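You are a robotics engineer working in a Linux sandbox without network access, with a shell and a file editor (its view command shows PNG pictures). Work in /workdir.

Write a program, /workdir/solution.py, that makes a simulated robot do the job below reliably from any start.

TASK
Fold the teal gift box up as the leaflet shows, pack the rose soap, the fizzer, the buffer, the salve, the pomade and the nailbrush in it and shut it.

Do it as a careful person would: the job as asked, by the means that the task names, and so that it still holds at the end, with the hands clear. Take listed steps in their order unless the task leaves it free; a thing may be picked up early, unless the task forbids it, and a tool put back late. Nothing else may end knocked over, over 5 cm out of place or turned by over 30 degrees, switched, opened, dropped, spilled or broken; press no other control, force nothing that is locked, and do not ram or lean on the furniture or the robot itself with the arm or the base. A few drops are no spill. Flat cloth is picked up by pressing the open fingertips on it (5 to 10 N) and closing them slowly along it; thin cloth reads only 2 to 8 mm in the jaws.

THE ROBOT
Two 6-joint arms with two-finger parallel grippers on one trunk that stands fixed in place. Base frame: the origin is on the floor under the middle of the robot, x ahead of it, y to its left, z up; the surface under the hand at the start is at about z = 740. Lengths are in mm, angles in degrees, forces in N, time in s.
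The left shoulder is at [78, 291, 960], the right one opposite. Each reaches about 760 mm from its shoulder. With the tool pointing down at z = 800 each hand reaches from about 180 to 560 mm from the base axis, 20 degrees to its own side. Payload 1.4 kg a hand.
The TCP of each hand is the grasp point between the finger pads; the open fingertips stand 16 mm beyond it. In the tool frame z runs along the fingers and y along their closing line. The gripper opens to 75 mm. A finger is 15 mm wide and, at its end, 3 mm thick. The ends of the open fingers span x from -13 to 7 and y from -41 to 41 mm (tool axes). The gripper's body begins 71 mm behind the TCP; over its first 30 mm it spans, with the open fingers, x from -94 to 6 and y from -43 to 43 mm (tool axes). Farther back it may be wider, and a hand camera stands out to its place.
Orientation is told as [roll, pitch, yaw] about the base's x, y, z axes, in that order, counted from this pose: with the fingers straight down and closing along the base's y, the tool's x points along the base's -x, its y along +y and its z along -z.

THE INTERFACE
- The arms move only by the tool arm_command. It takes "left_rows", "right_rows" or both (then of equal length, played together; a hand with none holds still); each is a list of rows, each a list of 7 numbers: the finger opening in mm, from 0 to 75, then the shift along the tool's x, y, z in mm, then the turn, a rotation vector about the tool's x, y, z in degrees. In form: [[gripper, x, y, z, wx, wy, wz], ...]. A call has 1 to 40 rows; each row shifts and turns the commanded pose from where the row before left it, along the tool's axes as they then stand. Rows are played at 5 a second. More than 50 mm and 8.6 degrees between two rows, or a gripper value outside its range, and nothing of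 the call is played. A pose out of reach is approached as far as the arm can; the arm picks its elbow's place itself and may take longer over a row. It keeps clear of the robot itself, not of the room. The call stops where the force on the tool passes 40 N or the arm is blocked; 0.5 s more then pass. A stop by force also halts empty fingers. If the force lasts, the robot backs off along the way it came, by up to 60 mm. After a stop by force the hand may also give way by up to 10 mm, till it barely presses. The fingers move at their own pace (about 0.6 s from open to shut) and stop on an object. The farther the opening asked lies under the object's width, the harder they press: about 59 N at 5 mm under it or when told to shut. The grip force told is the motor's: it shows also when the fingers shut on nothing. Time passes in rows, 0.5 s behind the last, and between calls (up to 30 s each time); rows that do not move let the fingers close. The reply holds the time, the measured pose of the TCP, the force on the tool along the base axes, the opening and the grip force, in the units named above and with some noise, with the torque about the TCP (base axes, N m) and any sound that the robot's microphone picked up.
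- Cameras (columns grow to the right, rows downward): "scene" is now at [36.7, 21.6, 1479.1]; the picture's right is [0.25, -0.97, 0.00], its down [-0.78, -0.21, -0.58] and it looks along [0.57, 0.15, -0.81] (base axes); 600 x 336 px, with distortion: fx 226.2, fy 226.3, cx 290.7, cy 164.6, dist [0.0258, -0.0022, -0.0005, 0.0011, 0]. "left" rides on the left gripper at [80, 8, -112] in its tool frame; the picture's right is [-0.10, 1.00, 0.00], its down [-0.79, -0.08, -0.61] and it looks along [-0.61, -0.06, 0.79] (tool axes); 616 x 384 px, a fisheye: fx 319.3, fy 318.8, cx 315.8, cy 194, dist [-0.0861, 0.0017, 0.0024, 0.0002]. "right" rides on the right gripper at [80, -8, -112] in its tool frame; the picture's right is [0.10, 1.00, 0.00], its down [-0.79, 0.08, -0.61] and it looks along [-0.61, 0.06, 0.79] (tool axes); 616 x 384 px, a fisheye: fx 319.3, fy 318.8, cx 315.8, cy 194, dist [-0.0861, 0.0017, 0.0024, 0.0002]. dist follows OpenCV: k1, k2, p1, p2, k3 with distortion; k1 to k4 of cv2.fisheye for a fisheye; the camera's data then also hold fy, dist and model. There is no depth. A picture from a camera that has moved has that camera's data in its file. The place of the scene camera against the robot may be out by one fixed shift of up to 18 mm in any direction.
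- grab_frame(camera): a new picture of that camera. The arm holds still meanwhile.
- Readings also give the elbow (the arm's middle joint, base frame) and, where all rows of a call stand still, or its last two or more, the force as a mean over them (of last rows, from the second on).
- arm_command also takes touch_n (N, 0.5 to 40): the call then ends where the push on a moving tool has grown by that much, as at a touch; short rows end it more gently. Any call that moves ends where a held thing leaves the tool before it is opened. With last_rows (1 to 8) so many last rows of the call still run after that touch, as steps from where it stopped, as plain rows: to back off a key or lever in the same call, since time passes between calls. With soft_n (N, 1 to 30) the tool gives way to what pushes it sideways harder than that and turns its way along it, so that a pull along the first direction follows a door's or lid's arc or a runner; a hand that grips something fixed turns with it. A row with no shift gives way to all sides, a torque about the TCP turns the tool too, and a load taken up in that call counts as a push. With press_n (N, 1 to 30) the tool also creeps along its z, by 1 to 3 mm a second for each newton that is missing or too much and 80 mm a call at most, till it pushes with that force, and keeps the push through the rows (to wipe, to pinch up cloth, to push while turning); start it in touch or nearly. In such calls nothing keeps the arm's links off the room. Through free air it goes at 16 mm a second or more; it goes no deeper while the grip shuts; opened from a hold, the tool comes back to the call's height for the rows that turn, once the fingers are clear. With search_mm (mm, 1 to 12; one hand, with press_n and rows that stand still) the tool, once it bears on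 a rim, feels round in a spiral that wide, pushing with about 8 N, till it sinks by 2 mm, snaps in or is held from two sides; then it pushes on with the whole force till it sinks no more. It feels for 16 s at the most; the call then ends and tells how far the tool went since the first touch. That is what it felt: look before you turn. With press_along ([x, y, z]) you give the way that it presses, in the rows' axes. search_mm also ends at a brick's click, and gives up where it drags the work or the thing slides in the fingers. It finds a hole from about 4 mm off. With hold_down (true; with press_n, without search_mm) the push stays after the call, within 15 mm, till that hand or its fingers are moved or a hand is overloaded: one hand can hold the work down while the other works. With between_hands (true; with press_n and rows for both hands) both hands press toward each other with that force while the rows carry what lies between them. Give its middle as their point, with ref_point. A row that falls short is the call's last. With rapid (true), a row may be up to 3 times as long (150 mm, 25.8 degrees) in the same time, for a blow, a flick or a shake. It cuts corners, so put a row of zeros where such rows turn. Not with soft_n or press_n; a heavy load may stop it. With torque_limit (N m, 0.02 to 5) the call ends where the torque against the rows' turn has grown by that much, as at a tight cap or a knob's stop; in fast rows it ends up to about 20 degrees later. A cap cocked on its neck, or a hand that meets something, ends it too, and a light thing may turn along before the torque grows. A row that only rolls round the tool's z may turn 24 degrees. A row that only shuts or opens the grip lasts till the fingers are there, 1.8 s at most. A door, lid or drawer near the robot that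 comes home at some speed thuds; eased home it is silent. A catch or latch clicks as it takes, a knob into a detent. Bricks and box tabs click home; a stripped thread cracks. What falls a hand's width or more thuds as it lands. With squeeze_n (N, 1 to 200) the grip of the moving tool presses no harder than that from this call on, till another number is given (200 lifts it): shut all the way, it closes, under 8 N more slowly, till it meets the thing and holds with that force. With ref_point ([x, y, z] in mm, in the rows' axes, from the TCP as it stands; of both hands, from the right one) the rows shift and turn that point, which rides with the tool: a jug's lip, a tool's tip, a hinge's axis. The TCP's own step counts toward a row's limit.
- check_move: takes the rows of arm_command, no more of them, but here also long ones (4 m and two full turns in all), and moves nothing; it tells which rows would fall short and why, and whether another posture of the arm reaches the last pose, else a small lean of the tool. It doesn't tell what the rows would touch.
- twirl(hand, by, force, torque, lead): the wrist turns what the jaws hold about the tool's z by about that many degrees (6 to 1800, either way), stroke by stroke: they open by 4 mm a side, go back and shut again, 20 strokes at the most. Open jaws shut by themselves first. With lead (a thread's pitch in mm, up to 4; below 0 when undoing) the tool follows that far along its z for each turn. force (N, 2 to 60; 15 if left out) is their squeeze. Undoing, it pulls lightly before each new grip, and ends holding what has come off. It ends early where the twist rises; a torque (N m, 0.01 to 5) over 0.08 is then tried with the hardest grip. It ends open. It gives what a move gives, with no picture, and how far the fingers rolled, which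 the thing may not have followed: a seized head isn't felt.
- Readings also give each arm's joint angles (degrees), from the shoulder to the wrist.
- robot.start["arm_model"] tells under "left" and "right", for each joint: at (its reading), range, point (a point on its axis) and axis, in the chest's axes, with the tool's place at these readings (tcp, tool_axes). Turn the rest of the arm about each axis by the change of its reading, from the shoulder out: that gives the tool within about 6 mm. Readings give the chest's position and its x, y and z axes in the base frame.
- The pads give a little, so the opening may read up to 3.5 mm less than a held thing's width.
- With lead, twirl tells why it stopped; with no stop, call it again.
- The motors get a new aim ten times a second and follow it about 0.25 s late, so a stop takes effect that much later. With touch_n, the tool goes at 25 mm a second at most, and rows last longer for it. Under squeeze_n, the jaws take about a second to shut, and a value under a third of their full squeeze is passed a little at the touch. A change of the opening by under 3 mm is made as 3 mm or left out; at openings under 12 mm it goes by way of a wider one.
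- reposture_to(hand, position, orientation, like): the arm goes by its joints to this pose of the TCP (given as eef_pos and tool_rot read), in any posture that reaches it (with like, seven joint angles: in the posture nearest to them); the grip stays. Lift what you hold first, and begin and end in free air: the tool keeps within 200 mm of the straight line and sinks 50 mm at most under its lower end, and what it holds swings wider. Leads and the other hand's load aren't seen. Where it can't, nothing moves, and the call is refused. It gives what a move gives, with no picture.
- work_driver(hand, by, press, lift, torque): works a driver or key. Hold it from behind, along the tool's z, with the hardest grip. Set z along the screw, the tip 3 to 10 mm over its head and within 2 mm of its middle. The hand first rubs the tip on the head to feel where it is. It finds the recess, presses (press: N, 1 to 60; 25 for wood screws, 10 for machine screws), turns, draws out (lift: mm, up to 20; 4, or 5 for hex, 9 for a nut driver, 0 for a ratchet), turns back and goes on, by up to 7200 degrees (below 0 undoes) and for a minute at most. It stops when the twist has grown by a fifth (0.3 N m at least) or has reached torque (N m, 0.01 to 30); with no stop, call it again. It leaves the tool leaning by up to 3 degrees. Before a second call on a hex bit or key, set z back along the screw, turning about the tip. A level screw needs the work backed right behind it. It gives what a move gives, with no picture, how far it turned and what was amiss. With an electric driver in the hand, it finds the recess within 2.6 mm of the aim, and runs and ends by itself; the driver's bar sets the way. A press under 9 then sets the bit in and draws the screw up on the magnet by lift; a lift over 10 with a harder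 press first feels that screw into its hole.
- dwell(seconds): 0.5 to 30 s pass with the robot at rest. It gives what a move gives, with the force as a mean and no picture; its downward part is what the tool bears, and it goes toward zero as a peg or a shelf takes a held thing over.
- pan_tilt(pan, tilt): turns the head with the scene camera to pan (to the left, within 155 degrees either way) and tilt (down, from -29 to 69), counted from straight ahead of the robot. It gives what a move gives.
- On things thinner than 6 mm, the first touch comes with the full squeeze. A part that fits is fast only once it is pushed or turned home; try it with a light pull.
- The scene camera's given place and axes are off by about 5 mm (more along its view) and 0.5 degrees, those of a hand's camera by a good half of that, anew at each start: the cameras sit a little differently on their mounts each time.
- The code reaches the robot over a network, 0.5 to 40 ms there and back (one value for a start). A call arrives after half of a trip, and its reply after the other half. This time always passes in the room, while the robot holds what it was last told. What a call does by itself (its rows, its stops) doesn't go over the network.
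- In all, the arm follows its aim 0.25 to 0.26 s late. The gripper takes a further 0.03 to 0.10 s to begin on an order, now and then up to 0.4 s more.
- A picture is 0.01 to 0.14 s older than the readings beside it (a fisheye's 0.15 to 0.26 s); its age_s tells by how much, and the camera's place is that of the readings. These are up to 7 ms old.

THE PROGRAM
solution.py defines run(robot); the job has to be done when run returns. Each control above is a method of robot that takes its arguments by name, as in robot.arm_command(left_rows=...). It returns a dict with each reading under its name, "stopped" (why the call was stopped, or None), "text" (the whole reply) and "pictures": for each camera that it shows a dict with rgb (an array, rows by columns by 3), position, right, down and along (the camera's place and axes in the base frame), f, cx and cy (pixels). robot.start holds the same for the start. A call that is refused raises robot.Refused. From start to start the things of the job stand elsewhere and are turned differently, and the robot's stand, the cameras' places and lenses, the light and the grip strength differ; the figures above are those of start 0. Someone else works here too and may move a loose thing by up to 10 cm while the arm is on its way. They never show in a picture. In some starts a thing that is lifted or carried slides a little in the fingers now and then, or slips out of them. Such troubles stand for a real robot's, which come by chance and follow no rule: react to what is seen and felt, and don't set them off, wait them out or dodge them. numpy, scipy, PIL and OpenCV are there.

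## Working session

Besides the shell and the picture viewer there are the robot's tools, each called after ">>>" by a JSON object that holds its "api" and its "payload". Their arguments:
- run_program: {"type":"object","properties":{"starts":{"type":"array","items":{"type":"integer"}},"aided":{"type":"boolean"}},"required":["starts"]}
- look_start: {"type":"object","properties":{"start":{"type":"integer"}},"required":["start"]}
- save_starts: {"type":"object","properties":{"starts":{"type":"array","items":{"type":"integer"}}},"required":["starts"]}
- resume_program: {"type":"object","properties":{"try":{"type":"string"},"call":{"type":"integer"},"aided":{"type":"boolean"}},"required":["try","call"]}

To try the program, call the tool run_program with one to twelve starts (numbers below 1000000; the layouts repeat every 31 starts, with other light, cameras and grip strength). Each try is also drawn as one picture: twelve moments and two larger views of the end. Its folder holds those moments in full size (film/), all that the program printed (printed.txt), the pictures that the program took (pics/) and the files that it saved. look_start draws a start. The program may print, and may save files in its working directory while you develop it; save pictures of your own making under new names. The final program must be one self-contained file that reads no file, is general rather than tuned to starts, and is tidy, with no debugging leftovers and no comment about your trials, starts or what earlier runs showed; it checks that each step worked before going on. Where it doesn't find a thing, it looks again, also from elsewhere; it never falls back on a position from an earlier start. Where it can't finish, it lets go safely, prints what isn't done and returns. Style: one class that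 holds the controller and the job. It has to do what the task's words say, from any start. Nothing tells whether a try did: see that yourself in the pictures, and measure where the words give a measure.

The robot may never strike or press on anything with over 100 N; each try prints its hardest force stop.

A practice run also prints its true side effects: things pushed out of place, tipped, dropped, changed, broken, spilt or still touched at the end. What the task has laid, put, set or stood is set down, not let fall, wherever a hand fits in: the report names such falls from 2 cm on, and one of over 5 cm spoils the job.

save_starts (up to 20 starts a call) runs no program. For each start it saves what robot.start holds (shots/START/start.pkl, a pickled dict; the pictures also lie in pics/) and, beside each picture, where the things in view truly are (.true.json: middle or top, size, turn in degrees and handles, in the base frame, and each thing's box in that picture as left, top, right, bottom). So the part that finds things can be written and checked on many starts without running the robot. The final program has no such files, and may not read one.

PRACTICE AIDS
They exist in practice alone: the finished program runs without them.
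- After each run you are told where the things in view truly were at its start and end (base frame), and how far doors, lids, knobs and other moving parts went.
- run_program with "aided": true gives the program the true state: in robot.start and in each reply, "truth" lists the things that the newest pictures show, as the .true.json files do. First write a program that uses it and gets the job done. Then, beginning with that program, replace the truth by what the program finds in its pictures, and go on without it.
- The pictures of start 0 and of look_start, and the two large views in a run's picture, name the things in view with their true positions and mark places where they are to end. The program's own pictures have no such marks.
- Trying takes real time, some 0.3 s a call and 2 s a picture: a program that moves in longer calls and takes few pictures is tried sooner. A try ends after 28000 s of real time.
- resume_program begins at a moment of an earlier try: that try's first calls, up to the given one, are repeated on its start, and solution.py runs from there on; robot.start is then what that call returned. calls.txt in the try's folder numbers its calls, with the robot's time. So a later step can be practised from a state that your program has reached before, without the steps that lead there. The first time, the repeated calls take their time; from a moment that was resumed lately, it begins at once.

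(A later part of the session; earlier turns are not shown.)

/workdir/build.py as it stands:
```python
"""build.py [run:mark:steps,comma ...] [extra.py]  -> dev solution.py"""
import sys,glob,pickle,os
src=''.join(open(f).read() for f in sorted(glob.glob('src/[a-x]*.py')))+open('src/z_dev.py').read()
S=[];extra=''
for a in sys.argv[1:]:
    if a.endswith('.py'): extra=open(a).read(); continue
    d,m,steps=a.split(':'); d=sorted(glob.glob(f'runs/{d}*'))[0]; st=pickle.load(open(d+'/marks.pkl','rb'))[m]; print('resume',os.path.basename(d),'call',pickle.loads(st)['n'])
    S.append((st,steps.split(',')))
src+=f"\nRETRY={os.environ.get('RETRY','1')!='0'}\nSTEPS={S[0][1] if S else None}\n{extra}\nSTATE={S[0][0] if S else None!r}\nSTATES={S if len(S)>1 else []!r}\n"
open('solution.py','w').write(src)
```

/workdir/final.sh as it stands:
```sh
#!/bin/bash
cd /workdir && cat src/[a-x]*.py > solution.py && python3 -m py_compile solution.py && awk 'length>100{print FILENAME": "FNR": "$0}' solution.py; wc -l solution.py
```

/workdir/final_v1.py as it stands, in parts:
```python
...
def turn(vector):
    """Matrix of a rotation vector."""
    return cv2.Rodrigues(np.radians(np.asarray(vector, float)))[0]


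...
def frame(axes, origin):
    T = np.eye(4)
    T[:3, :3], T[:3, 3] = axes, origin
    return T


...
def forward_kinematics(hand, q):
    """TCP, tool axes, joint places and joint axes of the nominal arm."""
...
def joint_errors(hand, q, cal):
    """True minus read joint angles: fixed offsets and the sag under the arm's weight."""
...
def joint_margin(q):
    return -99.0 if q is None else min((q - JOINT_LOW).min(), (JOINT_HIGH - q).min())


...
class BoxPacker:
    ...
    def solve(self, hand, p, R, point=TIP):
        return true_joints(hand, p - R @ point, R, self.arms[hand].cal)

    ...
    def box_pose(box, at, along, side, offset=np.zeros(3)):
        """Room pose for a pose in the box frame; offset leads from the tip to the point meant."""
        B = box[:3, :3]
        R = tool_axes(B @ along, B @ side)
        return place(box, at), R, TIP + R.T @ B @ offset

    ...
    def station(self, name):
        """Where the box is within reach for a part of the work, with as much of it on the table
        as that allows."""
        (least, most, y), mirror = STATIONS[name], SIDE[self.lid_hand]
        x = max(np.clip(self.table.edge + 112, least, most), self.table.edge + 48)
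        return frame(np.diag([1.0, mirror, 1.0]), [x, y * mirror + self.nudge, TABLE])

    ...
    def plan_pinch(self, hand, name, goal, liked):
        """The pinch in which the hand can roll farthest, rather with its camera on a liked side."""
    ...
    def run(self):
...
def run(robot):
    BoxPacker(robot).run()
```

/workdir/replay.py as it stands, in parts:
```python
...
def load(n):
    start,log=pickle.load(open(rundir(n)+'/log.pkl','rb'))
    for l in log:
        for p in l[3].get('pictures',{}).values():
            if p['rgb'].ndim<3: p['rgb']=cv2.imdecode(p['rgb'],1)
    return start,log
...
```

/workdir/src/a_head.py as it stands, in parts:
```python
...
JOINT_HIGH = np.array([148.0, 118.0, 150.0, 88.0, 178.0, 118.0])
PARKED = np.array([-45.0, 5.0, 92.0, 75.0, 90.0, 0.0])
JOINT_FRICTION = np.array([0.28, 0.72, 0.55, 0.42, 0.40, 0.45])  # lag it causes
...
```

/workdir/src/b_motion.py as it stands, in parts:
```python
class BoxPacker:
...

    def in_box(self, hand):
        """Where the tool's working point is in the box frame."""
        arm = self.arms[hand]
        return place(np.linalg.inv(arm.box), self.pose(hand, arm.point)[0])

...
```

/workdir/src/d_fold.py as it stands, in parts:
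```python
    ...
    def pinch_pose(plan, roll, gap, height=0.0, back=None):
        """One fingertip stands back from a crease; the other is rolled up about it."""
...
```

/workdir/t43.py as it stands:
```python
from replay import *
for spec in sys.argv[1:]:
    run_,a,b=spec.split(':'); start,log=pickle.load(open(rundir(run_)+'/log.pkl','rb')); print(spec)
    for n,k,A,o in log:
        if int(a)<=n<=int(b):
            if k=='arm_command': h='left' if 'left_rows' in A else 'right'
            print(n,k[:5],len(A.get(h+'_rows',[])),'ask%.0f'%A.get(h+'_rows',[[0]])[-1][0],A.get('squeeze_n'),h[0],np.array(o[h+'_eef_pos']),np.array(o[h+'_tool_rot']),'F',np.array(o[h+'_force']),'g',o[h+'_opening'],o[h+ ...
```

View /workdir/runs/127_start650/film.png

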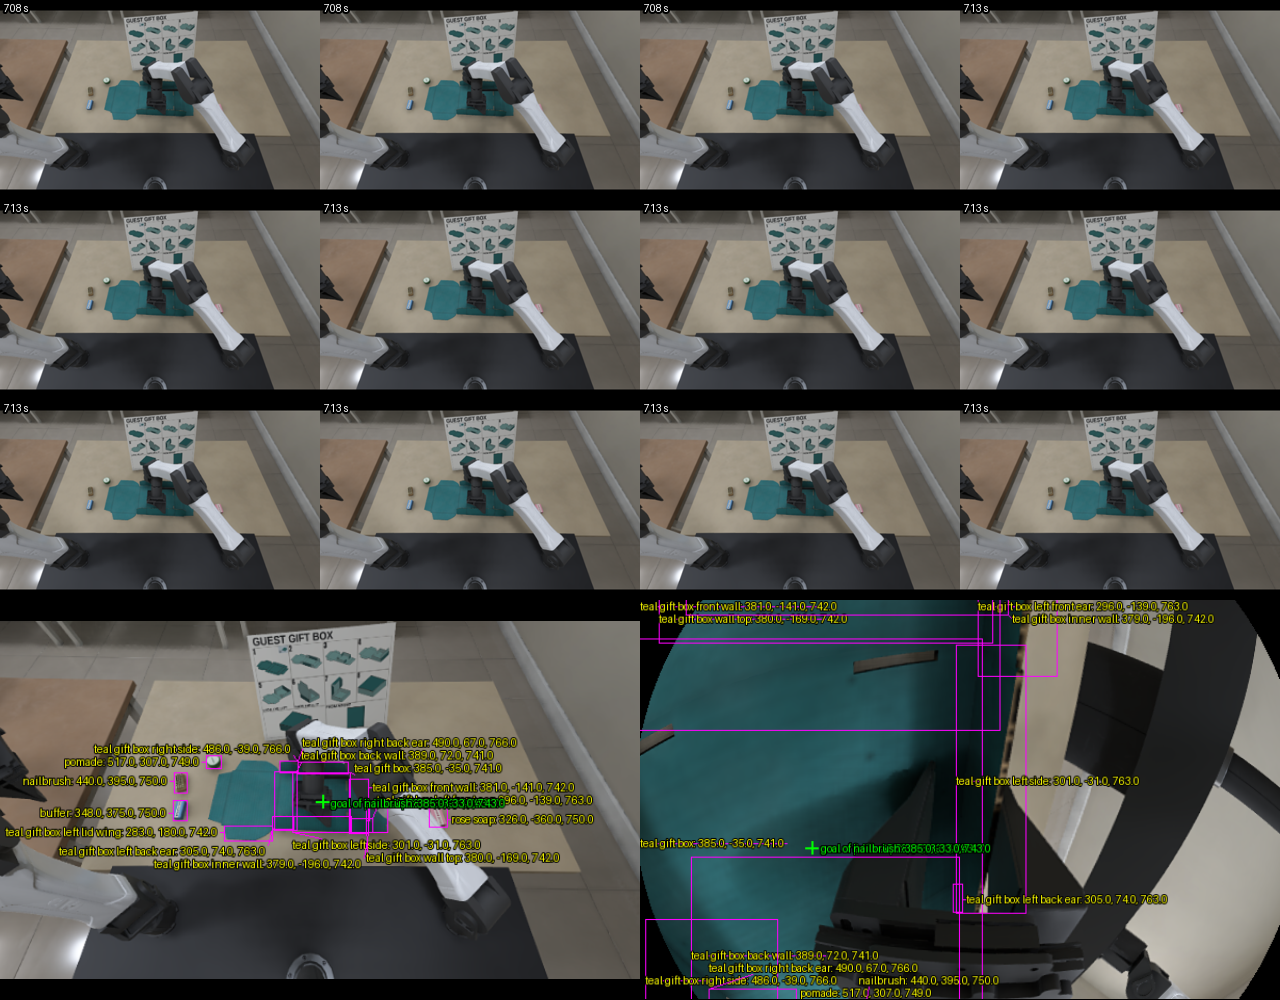

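```bash
cd /workdir && sed -n 141,215p final_v1.py; cat > t60.py <<'EOF'
import glob,pickle,numpy as np,re,os
import final_v1 as S
from types import SimpleNamespace
np.set_printoptions(precision=1,suppress=True,linewidth=200)
out=[]
for d in sorted(glob.glob('runs/*')):
    if int(d[5:8])<85 or not os.path.exists(d+'/log.pkl'): continue
    try:
        marks=pickle.load(open(d+'/marks.pkl','rb')); st=pickle.loads(list(marks.values())[-1])
        start,log=pickle.load(open(d+'/log.pkl','rb'))
    except Exception as e: print(d,e); continue
    cal={h:st['arms'][h].cal for h in S.SIDE}
    steps=sorted((pickle.loads(v)['n'],k) for k,v in marks.items() if not k.isdigit())
    rows=[]
    for n,k,a,o in log:
        if k!='arm_command': continue
        for h in S.SIDE:
            if h+'_rows' in a:
                rows.append((n,h,np.delete(o[h+'_joint angles'],2),np.array(o[h+'_force']),np.array(o[h+'_moment']),o['stopped'] if o['stopped'] and 'left the tool' not in o['text'] else None,[s for m,s in steps if m<n][-1]))
    out.append((d[5:],cal,rows,start.get('arm_model')))
pickle.dump(out,open('dev/allq.pkl','wb'))
print(len(out))
m=[o[3] for o in out if o[3]][-1]['right']
print({k:v for k,v in m.items() if k!='joints'}.keys()); print([j['range'] for j in m['joints']] if 'joints' in m else m)
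EOF
timeout 550 python3 t60.py
```

```text
def forward_kinematics(hand, q):
    """TCP, tool axes, joint places and joint axes of the nominal arm."""
    s = SIDE[hand]
    out = np.array([cos(q[0]), -s * sin(q[0]), 0.0])
    across = np.array([-out[1], out[0], 0.0])
    pitch = q[1] + q[2] + q[3]
    upper, fore, link, x0 = (
        out * sin(a) + EZ * cos(a) for a in (q[1], q[1] + q[2] - 13.76, pitch, pitch + 90)
    )
    foot = SHOULDER[hand]
    places = np.cumsum([foot, 20.0 * out, 264.0 * upper, 252.2 * fore, 73.9 * link, 0 * out], 0)
    lean = s * (q[4] - 90)
    z = link * cos(lean) + across * sin(lean)
    y0 = across * cos(lean) - link * sin(lean)
    x, y = x0 * cos(q[5]) - s * y0 * sin(q[5]), y0 * cos(q[5]) + s * x0 * sin(q[5])
    axes = np.array([-s * EZ, across, across, across, -s * x0, -s * z])
    return places[4] + 166.2 * z + 44.0 * x, np.column_stack([x, y, z]), places, axes


def joint_errors(hand, q, cal):
    """True minus read joint angles: fixed offsets and the sag under the arm's weight."""
    _, R, places, axes = forward_kinematics(hand, q)
    middles = np.vstack([(places[1:4] + places[2:5]) / 2, places[4] + R @ [10.0, 0.0, 62.0]])
    weights = np.array([1.3, 0.9, 0.45, 1.15]) * 9.81e-3
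    errors = cal[:6].copy()
    for j in range(1, 5):
        lever = weights[j - 1 :] @ (middles[j - 1 :] - places[j])
        errors[j] += cal[10 + j] * (lever[0] * axes[j, 1] - lever[1] * axes[j, 0])
    return errors


def true_pose(hand, q, cal):
    """Calibrated TCP, tool axes and joint places for joint readings."""
    p, R, places, _ = forward_kinematics(hand, q + joint_errors(hand, q, cal))
    tilt = turn([cal[9], cal[10], 0.0])
    T = frame(tilt, places[0] + cal[6:9] - tilt @ places[0])
    return place(T, p), tilt @ R, place(T, places)


def true_joints(hand, p, R, cal):
    """Joint readings that put the real TCP at a pose, None if it is too far."""
    tilt = turn([cal[9], cal[10], 0.0])
    foot = SHOULDER[hand]
    q = inverse_kinematics(hand, tilt.T @ (p - foot - cal[6:9]) + foot, tilt.T @ R)
    return None if q is None else q - joint_errors(hand, q - cal[:6], cal)


def joint_margin(q):
    return -99.0 if q is None else min((q - JOINT_LOW).min(), (JOINT_HIGH - q).min())


def arm_spheres(hand, q, cal, opening):
    """Rows of x, y, z, radius that cover fingers, gripper, camera and arm."""
    s = SIDE[hand]
    spheres = []
    for back in (3, 10, 18, 27, 38, 52, 70):
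        radius = 2.5 + 0.15 * back
        for x in np.linspace(9 - radius, radius - 5 - 0.69 * back, 2 if back < 15 else 4):
            y = opening / 2 + radius - 1
            spheres += [(x, y, 16 - back, radius), (x, -y, 16 - back, radius)]
    for y in np.linspace(-1, 1, 11) * (opening / 2 + 18):
        spheres += [(0, y, -70, 8), (-86, y, -66, 8)]
    spheres += [(x, y, -86, 17) for x in (-79, -56, -32, -9) for y in (-28, 0, 28)]
    spheres += [(-44, 0, z, 32) for z in (-112, -138, -164)]
    spheres += [(x, 8 * s, -127, 9) for x in range(0, 72, 12)] + [(88, 8 * s, -122, 22)]
    spheres = np.array(spheres, float)
    p, R, places = true_pose(hand, q, cal)
    spheres[:, :3] = spheres[:, :3] @ R.T + p
    motor = s * forward_kinematics(hand, q)[3][4]
    links = [(*(places[4] + 50 * motor), 38), (*((places[3] + places[4]) / 2 + 30 * motor), 30)]
    links += [(*c, 40) for c in np.linspace(places[3], places[2], 8)]
    links += [(*c, 50) for c in np.linspace(places[2], places[1], 6)]
    return np.vstack([spheres, links])


132
dict_keys(['at', 'range', 'point', 'axis', 'slides', 'tcp', 'tool_axes'])
{'at': [13.48, 9.71, 0.0, 100.5, 69.65, 89.58, 13.4], 'range': [[-148.0, 173.0], [-88.0, 118.0], [0.0, 0.0], [2.0, 175.0], [-88.0, 88.0], [2.0, 178.0], [-118.0, 118.0]], 'point': [[60.0, -300.0, -40.9], [79.4, -295.3, 0.0], [79.4, -295.3, 0.0], [122.7, -284.9, 260.2], [366.5, -226.5, 231.9], [405.1, -217.3, 158.0], [366.7, -226.2, 122.6]], 'axis': [[0.0, 0.0, 1.0], [-0.2331, 0.9725, 0.0], [0.0, 0.0, 0.0], [-0.2331, 0.9725, 0.0], [-0.2331, 0.9725, 0.0], [-0.9725, -0.2331, -0.0024], [0.0006, 0.0077, -1.0]], 'slides': [False, False, False, False, False, False, False], 'tcp': [322.8, -225.3, -8.4], 'tool_axes': [[-1.0, -0.0015, -0.0006], [-0.0015, 1.0, 0.0077], [0.0006,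 0.0077, -1.0]]}
```

```bash
cd /workdir && cat > t61.py <<'EOF'
import pickle,numpy as np,re
import final_v1 as S
np.set_printoptions(precision=1,suppress=True,linewidth=200)
out=pickle.load(open('dev/allq.pkl','rb'))
def tau(h,q,F,M):
    p,R,pl,ax=S.forward_kinematics(h,q); return np.cross(ax,p-pl)@F/1000+ax@M
for d,cal,rows,_ in out:
    for i,(n,h,q,F,M,stop,step) in enumerate(rows):
        if stop:
            pr=[r for r in rows[:i] if r[1]==h][-1]
            f=re.search(r'at (\d+) N',stop)
            print(d,n,h[0],step,f[1] if f else stop[20:60],'q',q.round(),'true4 %.1f'%(q[3]+S.joint_errors(h,q,cal[h])[3]),'off4 %.1f'%cal[h][3],'prevF',pr[3].round())
EOF
python3 t61.py
```

```text
088_start13 292 l far_wall 40 q [-45.   5.  91.  75.  90.   0.] true4 77.6 off4 2.5 prevF [ 1. -1. -2.]
088_start13 292 r far_wall 40 q [ 22.  40. 142. -49.  88. 107.] true4 -50.4 off4 -2.1 prevF [ 0. -0.  2.]
088_start16 264 r far_wall 40 q [ 34.  65.  54.  60.  89. -54.] true4 63.0 off4 3.2 prevF [-2. -1. 23.]
088_start18 822 l lid_edges 40 q [ 8. 69. 67. 85. 68. 96.] true4 87.0 off4 2.8 prevF [-11.   0.  20.]
088_start29 430 r near_wall 40 q [ 38.  64.  69.  72.  48. -55.] true4 75.3 off4 4.2 prevF [ 3.  3. 22.]
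088_start29 466 r near_wall 55 q [ 33.  71.  54.  82.  50. -59.] true4 85.5 off4 4.2 prevF [-20.  -9.  26.]
088_start29 532 r near_wall 40 q [ 30.  70.  56.  82.  53. -61.] true4 85.7 off4 4.2 prevF [-15.  -8.  22.]
088_start29 600 r near_wall 40 q [ 32.  72.  53.  82.  51. -59.] true4 85.6 off4 4.2 prevF [-3.  1. 22.]
091_start128 331 l near_wall 42 q [-45.   5.  92.  75.  90.   0.] true4 73.7 off4 -1.5 prevF [2. 1. 1.]
091_start128 331 r near_wall 42 q [ 32.  71.  54.  81.  52. -60.] true4 85.7 off4 5.1 prevF [-1.  0.  4.]
091_start128 509 r inner 40 q [ 41.  69.  58.  83. 121.  52.] true4 87.6 off4 5.1 prevF [-3. -5. 20.]
091_start134 242 r far_wall 40 q [ 32.  62.  61.  58.  87. -50.] true4 57.2 off4 -0.4 prevF [ 1.  3. 21.]
091_start135 689 l lid_edges 41 q [ 23.  66.  76.  84.  49. -74.] true4 87.5 off4 4.4 prevF [-6.  0. 19.]
091_start141 528 r ears ight hand): the arm was blocked (arm nea q [ 40.   6. 138.  37.  89. 100.] true4 37.0 off4 0.2 prevF [-4. -2.  0.]
091_start141 829 l lid_edges 40 q [ 20.  68.  66.  88.  60. -77.] true4 88.1 off4 1.2 prevF [ 0. -1. 19.]
091_start147 264 r far_wall 40 q [ 31.  64.  58.  62.  87. -56.] true4 61.5 off4 -0.2 prevF [ 4.  2. 22.]
091_start152 266 l far_wall 40 q [ 23.  47.  92.  31.  95. 115.] true4 30.0 off4 -0.9 prevF [ 1. -1. 21.]
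091_start152 574 l inner 80 q [ 29.  50.  86.  53. 106.  27.] true4 51.9 off4 -0.9 prevF [-0. -1. 22.]
091_start154 249 r far_wall 43 q [ 33.  68.  50.  58.  89. -59.] true4 64.9 off4 7.4 prevF [-8. -5.  2.]
091_start154 578 r inner 41 q [ 40.  71.  54.  80. 123.  49.] true4 87.2 off4 7.4 prevF [-1. -4. 20.]
092_start162 240 r far_wall 40 q [ 30.  45.  98.  17. 101. 114.] true4 14.5 off4 -2.8 prevF [ 2.  1. 19.]
092_start162 286 r far_wall 40 q [ 37.  44. 126. -35. 117. 113.] true4 -37.4 off4 -2.8 prevF [-6. -4. 31.]
094_start199 162 l clear_table 40 q [ 15.  63.  62.  21.  93. -88.] true4 24.3 off4 2.5 prevF [ 4. -0. -1.]
100_start1000 699 l lid_edges 45 q [ 24.  65.  76.  82.  49. -68.] true4 86.2 off4 4.7 prevF [-6.  0. 19.]
100_start267 281 r far_wall 40 q [ 20.  61.  65.  60.  86. 112.] true4 57.9 off4 -2.1 prevF [-1. -0. 24.]
101_start314 316 l near_wall 40 q [-45.   5.  92.  75.  90.  -0.] true4 73.6 off4 -1.8 prevF [2. 2. 2.]
101_start314 316 r near_wall 40 q [ 32.  70.  58.  81.  52. -61.] true4 85.2 off4 4.5 prevF [-1.  0.  3.]
109_start364 228 r far_wall 40 q [ 36.  46.  95.  18. 105. -54.] true4 18.4 off4 -0.4 prevF [ 3.  2. 19.]
109_start371 427 r near_wall 40 q [ 32.  68.  62.  76.  52. -62.] true4 83.4 off4 7.3 prevF [-2. -1. 23.]
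113_start380 693 l lid_edges 40 q [ 28.  66.  72.  82.  72. -67.] true4 86.9 off4 5.5 prevF [-11.   4.  23.]
113_start380 724 l lid_edges 40 q [ 30.  66.  70.  82.  71. -64.] true4 86.9 off4 5.5 prevF [-8.  3. 20.]
113_start382 239 r far_wall 40 q [ 20.  58.  70.  53.  88. 114.] true4 53.0 off4 -0.4 prevF [-0. -1. 22.]
122_start446 464 l near_wall 40 q [-45.   5.  92.  75.  90.  -0.] true4 74.5 off4 -0.8 prevF [3. 1. 1.]
122_start446 464 r near_wall 40 q [ 34.  72.  52.  88.  56. -67.] true4 89.1 off4 1.7 prevF [5. 4. 1.]
122_start547 225 r far_wall 40 q [ 31.  41. 107.   4. 104. 115.] true4 3.2 off4 -1.2 prevF [ 3.  1. 18.]
```

```bash
cd /workdir && cat > t62.py <<'EOF'
import pickle,numpy as np,re,collections
import final_v1 as S
np.set_printoptions(precision=1,suppress=True,linewidth=200)
out=pickle.load(open('dev/allq.pkl','rb'))
R=[]
for d,cal,rows,_ in out:
    if int(d[:3])<91: continue
    for i,(n,h,q,F,M,stop,step) in enumerate(rows):
        if abs(q-S.PARKED).max()<3: continue
        p,Rm,pl,ax=S.forward_kinematics(h,q); t=np.cross(ax,p-pl)@(F*[0,0,1])/1000
        tr=q+S.joint_errors(h,q,cal[h])+t*S.JOINT_GIVE*(F[2]>8)
        R.append((d,n,h,step,q,tr,F,bool(stop),cal[h][:6]))
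pickle.dump(R,open('dev/allq2.pkl','wb'))
tr=np.array([r[5] for r in R]); F=np.array([r[6] for r in R]); st=np.array([r[7] for r in R]); step=np.array([r[3] for r in R]); run=np.array([r[0] for r in R])
pin=np.isin(step,['far_wall','near_wall','inner','lid_edges'])&((F[:,2]>14)|st)
for j,edges in ((3,[60,75,80,82,84,85,86,87,88,89,90,99]),(5,[90,105,110,112,114,116,118,120,130])):
    print('joint',j+1)
    for a,b in zip(edges,edges[1:]):
        m=pin&(abs(tr[:,j])>=a)&(abs(tr[:,j])<b); l=np.hypot(*F[m&~st,:2].T)
        if m.sum(): print('  %d-%d n=%d runs=%d stops=%d side force med %.1f p95 %.1f'%(a,b,m.sum(),len(set(run[m])),st[m].sum(),np.median(l),np.percentile(l,95)))
print('runs beyond true range (|q4|>88, |q6|>119) per step, of',len(set(run)))
for s in dict.fromkeys(step):
    m=step==s
    print(' ',s,len(set(run[m&(abs(tr[:,3])>88)])),'max %.0f'%abs(tr[m,3]).max(),'|',len(set(run[m&(abs(tr[:,5])>119)])),'max %.0f'%abs(tr[m,5]).max())
print([(r[0],r[1],round(r[5][5]),round(r[8][5],1)) for r in R if r[7] and abs(r[4][5])>105])
c=np.array([cal[h][:6] for d,cal,_,_ in out if int(d[:3])>=91 for h in cal]); print(c.std(0),c.min(0),c.max(0))
EOF
python3 t62.py
```

```text
joint 4
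  60-75 n=1815 runs=95 stops=2 side force med 4.4 p95 7.1
  75-80 n=404 runs=94 stops=0 side force med 5.3 p95 7.5
  80-82 n=282 runs=90 stops=0 side force med 5.3 p95 7.6
  82-84 n=341 runs=94 stops=1 side force med 5.4 p95 7.7
  84-85 n=186 runs=81 stops=0 side force med 5.5 p95 8.0
  85-86 n=166 runs=76 stops=2 side force med 5.5 p95 8.2
  86-87 n=149 runs=70 stops=3 side force med 5.9 p95 16.9
  87-88 n=97 runs=51 stops=3 side force med 6.1 p95 11.2
  88-89 n=51 runs=27 stops=1 side force med 6.7 p95 16.0
  89-90 n=13 runs=8 stops=1 side force med 7.1 p95 9.2
  90-99 n=6 runs=3 stops=0 side force med 2.9 p95 10.6
joint 6
  90-105 n=573 runs=45 stops=0 side force med 4.1 p95 6.2
  105-110 n=1764 runs=79 stops=0 side force med 2.9 p95 5.8
  110-112 n=884 runs=79 stops=1 side force med 2.8 p95 5.3
  112-114 n=866 runs=72 stops=2 side force med 3.0 p95 5.7
  114-116 n=777 runs=68 stops=2 side force med 2.8 p95 5.2
  116-118 n=425 runs=54 stops=1 side force med 2.9 p95 5.1
  118-120 n=120 runs=24 stops=0 side force med 2.9 p95 6.3
  120-130 n=7 runs=2 stops=0 side force med 2.7 p95 4.5
runs beyond true range (|q4|>88, |q6|>119) per step, of 105
  calibrate 1 max 88 | 0 max 119
  clear_table 0 max 86 | 0 max 105
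  far_wall 1 max 89 | 11 max 121
  near_wall 30 max 90 | 0 max 69
  ears 0 max 83 | 0 max 112
  inner 0 max 88 | 0 max 56
  front 0 max 87 | 0 max 109
  lid_edges 14 max 90 | 0 max 117
  back_wall 0 max 84 | 0 max 48
  pack 0 max 88 | 0 max 104
  shut 0 max 84 | 0 max 60
  rake_test 0 max 55 | 0 max 88
  rest 0 max 54 | 0 max 41
  slides 0 max 70 | 0 max 14
[('091_start152', 266, 116, np.float64(1.0)), ('092_start162', 240, 115, np.float64(1.0)), ('092_start162', 286, 114, np.float64(1.0)), ('100_start267', 281, 112, np.float64(0.0)), ('113_start382', 239, 111, np.float64(-2.9)), ('122_start547', 225, 115, np.float64(0.1))]
[0.5 0.6 0.5 2.4 1.2 2.1] [-1.  -1.7 -1.1 -5.  -2.8 -6.1] [1.6 1.2 1.3 8.2 2.6 5.2]
```

```bash
cd /workdir && grep -n "self.margin\|joint_margin" src/[a-x]*.py; grep -n "self.fold(" src/[a-x]*.py; python3 t43.py 109_start364:225:229 113_start382:236:240 122_start547:222:226 100_start267:278:282 091_start152:571:575 091_start147:261:265 | cut -c1-170
```

```text
src/a_head.py:188:def joint_margin(q):
src/b_motion.py:118:            if joint_margin(q) < -5:
src/b_motion.py:226:        if joint_margin(goal) < 0:
src/b_motion.py:275:        return joint_margin(self.solve(hand, *self.box_pose(self.box, *pose)))
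src/c_sight.py:163:            if tip[2] > TABLE + 55 and tip[1] * SIDE[hand] > -120 and joint_margin(q) > 5:
src/d_fold.py:12:        return max(slants, key=lambda s: min(18, *(self.margin(hand, spot, *s) for spot in spots)))
src/d_fold.py:131:                worst = min(self.margin(hand, *self.pinch_pose(plan, *pose)) for pose in poses)
src/e_tray.py:127:            free = [self.margin(self.front_hand, *pose) > 9 for pose in poses]
src/f_items.py:72:        room = min(joint_margin(deep), joint_margin(low) - 4, joint_margin(high) - 4, 20)
src/d_fold.py:235:        self.fold(self.front_hand, name, 84, 143, slack=8)
src/e_tray.py:20:        self.fold(self.front_hand, "inner wall", 58, 165)
src/e_tray.py:178:                self.fold(self.lid_hand, name, rest, limit)
109_start364:225:229Traceback (most recent call last):
  File "/workdir/t43.py", line 7, in <module>
    print(n,k[:5],len(A.get(h+'_rows',[])),'ask%.0f'%A.get(h+'_rows',[[0]])[-1][0],A.get('squeeze_n'),h[0],np.array(o[h+'_eef_pos']),np.array(o[h+'_tool_rot']),'F',np.array(o[h+'_force']),'g',o[h+'_opening'],o[h+'_finger_force'],np.round(o[h+'_joint angles']).astype(int))
                            ^
NameError: name 'h' is not defined
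```

```bash
cd /workdir && sed -i 's/^for spec in/h="right"\nfor spec in/' t43.py && python3 t43.py 109_start364:225:228 113_start382:236:239 122_start547:222:225 100_start267:278:281 091_start152:571:574 091_start147:261:264 | cut -c1-125
```

```text
109_start364:225:228
225 dwell 0 ask0 None r [488.8 -82.7 755.7] [ 3.5 -0.3 88. ] F [ 4.   2.7 20.8] g 52.6 13.9 [ 31  70   0  46  67  88 -58]
226 arm_c 3 ask34 13.0 r [487.  -82.8 758.2] [-1.8 -0.9 88. ] F [ 3.1  1.8 20.3] g 52.5 13.0 [ 31  63   0  60  55  90 -57]
227 arm_c 6 ask34 13.0 r [481.3 -82.8 763.2] [-14.   -1.4  88.3] F [ 2.9  2.3 19.4] g 51.9 9.8 [ 34  52   0  82  34  97 -55]
228 arm_c 7 ask34 13.0 r [480.8 -83.8 769. ] [-25.   -0.8  88.2] F [2.1 1.7 0.2] g 46.9 0.0 [ 36  46   0  95  18 105 -54]
113_start382:236:239
236 arm_c 1 ask57 None r [498.  -89.7 761.7] [ -2.6   1.6 -93.8] F [ 1.7  0.5 -2.8] g 57.0 0.0 [ 20  57   0  70  54  88 114]
237 arm_c 1 ask57 None r [500.  -88.5 763.4] [ -2.3   1.8 -93.8] F [-3.4 -1.1 -0.8] g 57.0 0.0 [ 20  57   0  70  54  88 114]
238 arm_c 13 ask57 None r [503.6 -91.1 755.4] [ -1.3   1.  -93.9] F [-0.3 -0.7 22.5] g 57.0 0.0 [ 20  58   0  70  52  89 114]
239 arm_c 1 ask22 24.0 r [500.9 -89.3 759.5] [ -2.1   1.8 -93.9] F [0.7 0.  0.6] g 53.0 0.0 [ 20  58   0  70  53  88 114]
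122_start547:222:225
222 dwell 0 ask0 None r [499.4 -44.2 754.5] [ -3.1  -1.4 -86.2] F [ 3.   2.1 20.7] g 53.0 10.0 [ 26  67   0  53  64  90 112]
223 arm_c 3 ask34 13.0 r [498.1 -44.1 756.9] [  2.   -0.7 -86.4] F [ 3.9  1.3 18.6] g 53.0 9.0 [ 26  60   0  66  53  91 112]
224 arm_c 6 ask34 13.0 r [490.  -45.8 759.9] [ 13.8  -1.3 -86.5] F [ 2.8  0.8 18.4] g 52.4 13.0 [ 28  49   0  88  31  97 114]
225 arm_c 7 ask34 13.0 r [491.5 -42.7 771. ] [ 30.6  -0.3 -87.3] F [1.1 0.  0.5] g 47.9 0.1 [ 31  41   0 107   4 104 115]
100_start267:278:281
278 arm_c 8 ask58 None r [503.  -94.2 761.3] [ -4.6   0.9 -93.2] F [-1.2 -0.6  1.4] g 59.6 0.1 [ 19  61   0  64  59  87 112]
279 arm_c 1 ask58 None r [505.4 -91.8 761.7] [ -4.    1.2 -93.5] F [ 2.7  1.7 -0.4] g 59.6 0.1 [ 19  60   0  64  59  87 113]
280 arm_c 13 ask58 None r [505.4 -93.9 755.8] [ -3.8   0.5 -93.4] F [-1.1 -0.4 23.5] g 59.9 0.7 [ 19  61   0  64  58  88 113]
281 arm_c 1 ask23 24.0 r [494.1 -91.9 758.8] [ -6.5   1.3 -93.1] F [-6.9 -2.1  1.4] g 28.9 2.8 [ 20  61   0  65  60  86 112]
091_start152:571:574
571 arm_c 2 ask24 15.0 l [405.3 161.9 756.6] [ 2.2  0.5 -0.7] F [-6.8  2.6 20.8] g 26.9 17.1 [20 47  0 92 42 92 20]
572 arm_c 6 ask24 15.0 l [404.2 153.9 763.7] [14.8 -1.3 -1.6] F [ 1.  -0.6  1.5] g 24.1 1.4 [ 26  49   0  86  50 104  26]
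573 arm_c 3 ask24 15.0 l [404.3 152.8 760.5] [14.7 -1.5 -1.5] F [-0.2 -0.7 21.9] g 24.1 0.0 [ 26  50   0  87  49 104  26]
574 arm_c 8 ask24 15.0 l [385.1 149.3 764.7] [18.8  1.1 -3.7] F [0.6 0.1 3.5] g 24.1 1.3 [ 29  50   0  86  53 106  27]
091_start147:261:264
261 arm_c 1 ask57 None r [475.  -90.6 759.6] [ 2.4  0.4 87.2] F [ 6.3  2.9 -0.5] g 57.0 0.0 [ 31  64   0  58  61  89 -56]
262 arm_c 1 ask57 None r [476.4 -87.2 765.2] [ 2.4 -0.1 87.3] F [-3.  -2.2 -0.9] g 57.0 0.1 [ 31  64   0  56  62  89 -56]
263 arm_c 13 ask57 None r [478.5 -83.6 756. ] [ 1.8 -0.9 87.1] F [ 4.3  2.4 21.9] g 57.0 0.0 [ 31  65   0  57  60  88 -56]
264 arm_c 1 ask22 24.0 r [466.6 -85.8 759.4] [ 4.2 -0.4 86.7] F [5.5 3.7 0.3] g 28.9 2.9 [ 31  64   0  58  62  87 -56]
```

```bash
cd /workdir && cp -r src bak_123 && sed -n 14,22p src/e_tray.py && sed -n 118,132p src/e_tray.py && sed -n 172,180p src/e_tray.py && cat > t63.py <<'EOF'
import pickle,numpy as np,sys,collections
import final_v1 as S
from types import SimpleNamespace as N
from multiprocessing import Pool
out=pickle.load(open('dev/allq.pkl','rb'))
cals=[cal for d,cal,_,_ in out if int(d[:3])>=100]
cals=sorted(cals,key=lambda c:-max(c['left'][3],c['right'][3])); cals=cals[:14]+cals[14::4]
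class P(S.BoxPacker):
    stop=999
    def __init__(s): pass
    def margin(s,hand,*pose):
        q=s.solve(hand,*s.box_pose(s.box,*pose))
        return -99 if q is None else min(S.joint_margin(q),s.stop-q[3]-s.arms[hand].cal[3])
def one(i):
    rng=np.random.default_rng(i); cal=cals[i//2]; d=P(); d.arms={h:N(cal=cal[h]) for h in cal}; d.nudge=0; d.table=N(edge=rng.uniform(200,330))
    d.front_hand,d.lid_hand=('right','left') if i%2 else ('left','right'); res=[]
    for name,hand,goal in (('far wall',d.front_hand,141),('near wall',d.front_hand,141),('inner wall',d.front_hand,103),('near wing',d.lid_hand,155),('far wing',d.lid_hand,155),('flap',d.lid_hand,97)):
        B=d.station(name); d.box=S.frame(S.turn(rng.uniform(-2,2)*S.EZ)@B[:3,:3],B[:3,3]+[*rng.uniform(-8,8,2),0])
        for a in (0,40):
            d.angles=dict.fromkeys(S.CREASES,0.); d.angles[name]=a
            if name!='far wall': d.angles['far wall']=80
            r=[]
            for d.stop in (999,85):
                try: p=d.plan_pinch(hand,name,goal if a else 125,S.EZ); r.append(p.roll)
                except RuntimeError: r.append(0)
                d.nudge=0
            res.append((name,a,round(cal[hand][3]),*r))
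    return res
with Pool(4) as p: R=sum(p.map(one,range(2*len(cals))),[])
for key in dict.fromkeys(r[:2] for r in R):
    print(key,sorted(collections.Counter(r[3:] for r in R if r[:2]==key).items()))
EOF
time timeout 550 python3 t63.py
```

```text
        angles = {key.replace("_", " "): angle for key, angle in angles.items()}
        T, panel = panel_frames(np.eye(4), {**self.angles, **angles})[name], PANELS[name]
        return place(T, panel.crease + distance * panel.outward - (CARD / 2 + clear) * EZ)[1:]

    def crease_inner_wall(self):
        self.slide_blank("inner wall")
        self.fold(self.front_hand, "inner wall", 58, 165)

    def raise_front_wall(self):
        self.reach(hand, *self.rolled(-80, 85, 0, 0, ASIDE / 2), step=8.0)

    def fold_front(self):
        """Raise the front wall, roll it over the ears and lock its tabs in the floor."""
        if not self.locked:
            self.slide_blank("front wall")
            self.raise_front_wall()
            self.angles["front wall"] = 56.0
            poses = [self.rolled(-58, 13, 0, 31, ASIDE, pitch) for pitch in range(13)]
            free = [self.margin(self.front_hand, *pose) > 9 for pose in poses]
            pitch = np.flatnonzero(free).max(initial=0)
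            self.roll_in(pitch)
            self.lock_tabs(27 - pitch / 3)
            self.square_rim()


    def fold_lid_edges(self):
        """Fold the wings and the flap; a second round mends what the first has disturbed."""
        for name, rest, limit in LID_EDGES * 2:
            if self.angles[name] < rest - 7:
                self.slide_tray(name)
                self.fold(self.lid_hand, name, rest, limit)

    def tuck_back_ears(self):
('far wall', 0) [((58, 58), 56)]
('far wall', 40) [((46, 46), 56)]
('near wall', 0) [((42, 38), 1), ((42, 42), 10), ((46, 42), 3), ((46, 46), 11), ((50, 46), 14), ((50, 50), 4), ((54, 46), 1), ((54, 50), 9), ((58, 54), 3)]
('near wall', 40) [((34, 34), 9), ((38, 34), 2), ((38, 38), 6), ((42, 38), 10), ((42, 42), 11), ((46, 38), 1), ((46, 42), 10), ((46, 46), 7)]
('inner wall', 0) [((58, 58), 56)]
('inner wall', 40) [((46, 46), 56)]
('near wing', 0) [((46, 42), 1), ((46, 46), 7), ((50, 42), 1), ((50, 46), 7), ((50, 50), 16), ((54, 46), 2), ((54, 50), 14), ((54, 54), 1), ((58, 50), 5), ((58, 54), 2)]
('near wing', 40) [((38, 38), 6), ((42, 38), 2), ((42, 42), 12), ((46, 42), 14), ((46, 46), 22)]
('far wing', 0) [((58, 58), 56)]
('far wing', 40) [((46, 46), 56)]
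('flap', 0) [((58, 58), 56)]
('flap', 40) [((46, 46), 56)]
real	2m21.011s
user	4m30.085s
sys	0m0.164s
```

```bash
cd /workdir && python3 - <<'EOF'
def sub(f,a,b):
    s=open(f).read(); assert s.count(a)==1,(f,a); open(f,'w').write(s.replace(a,b))
sub('src/a_head.py',"PARKED = np.array(","WRIST_PITCH = 83.0  # the most that the wrist truly bends in a pinch, to keep it off its end stop\nPARKED = np.array(")
sub('src/b_motion.py',"    def in_box(self, hand):","""    def wrist_pitch(self, hand, *pose):
        return self.solve(hand, *self.box_pose(self.box, *pose))[3] + self.arms[hand].cal[3]

    def in_box(self, hand):""")
sub('src/d_fold.py',"""                worst = min(self.margin(hand, *self.pinch_pose(plan, *pose)) for pose in poses)
                if worst > 2:
""","""                poses = [self.pinch_pose(plan, *pose) for pose in poses]
                worst = min(self.margin(hand, *pose) for pose in poses)
                if worst > 2 and self.wrist_pitch(hand, *poses[-1]) < WRIST_PITCH:
""")
EOF
./final.sh; diff final_v1.py solution.py; python3 build.py; python3 -m py_compile solution.py
```

```text
2125 solution.py
28a29
> WRIST_PITCH = 83.0  # the most that the wrist truly bends in a pinch, to keep it off its end stop
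890a892,894
>     def wrist_pitch(self, hand, *pose):
>         return self.solve(hand, *self.box_pose(self.box, *pose))[3] + self.arms[hand].cal[3]
> 
1249,1250c1253,1255
<                 worst = min(self.margin(hand, *self.pinch_pose(plan, *pose)) for pose in poses)
<                 if worst > 2:
---
>                 poses = [self.pinch_pose(plan, *pose) for pose in poses]
>                 worst = min(self.margin(hand, *pose) for pose in poses)
>                 if worst > 2 and self.wrist_pitch(hand, *poses[-1]) < WRIST_PITCH:
```

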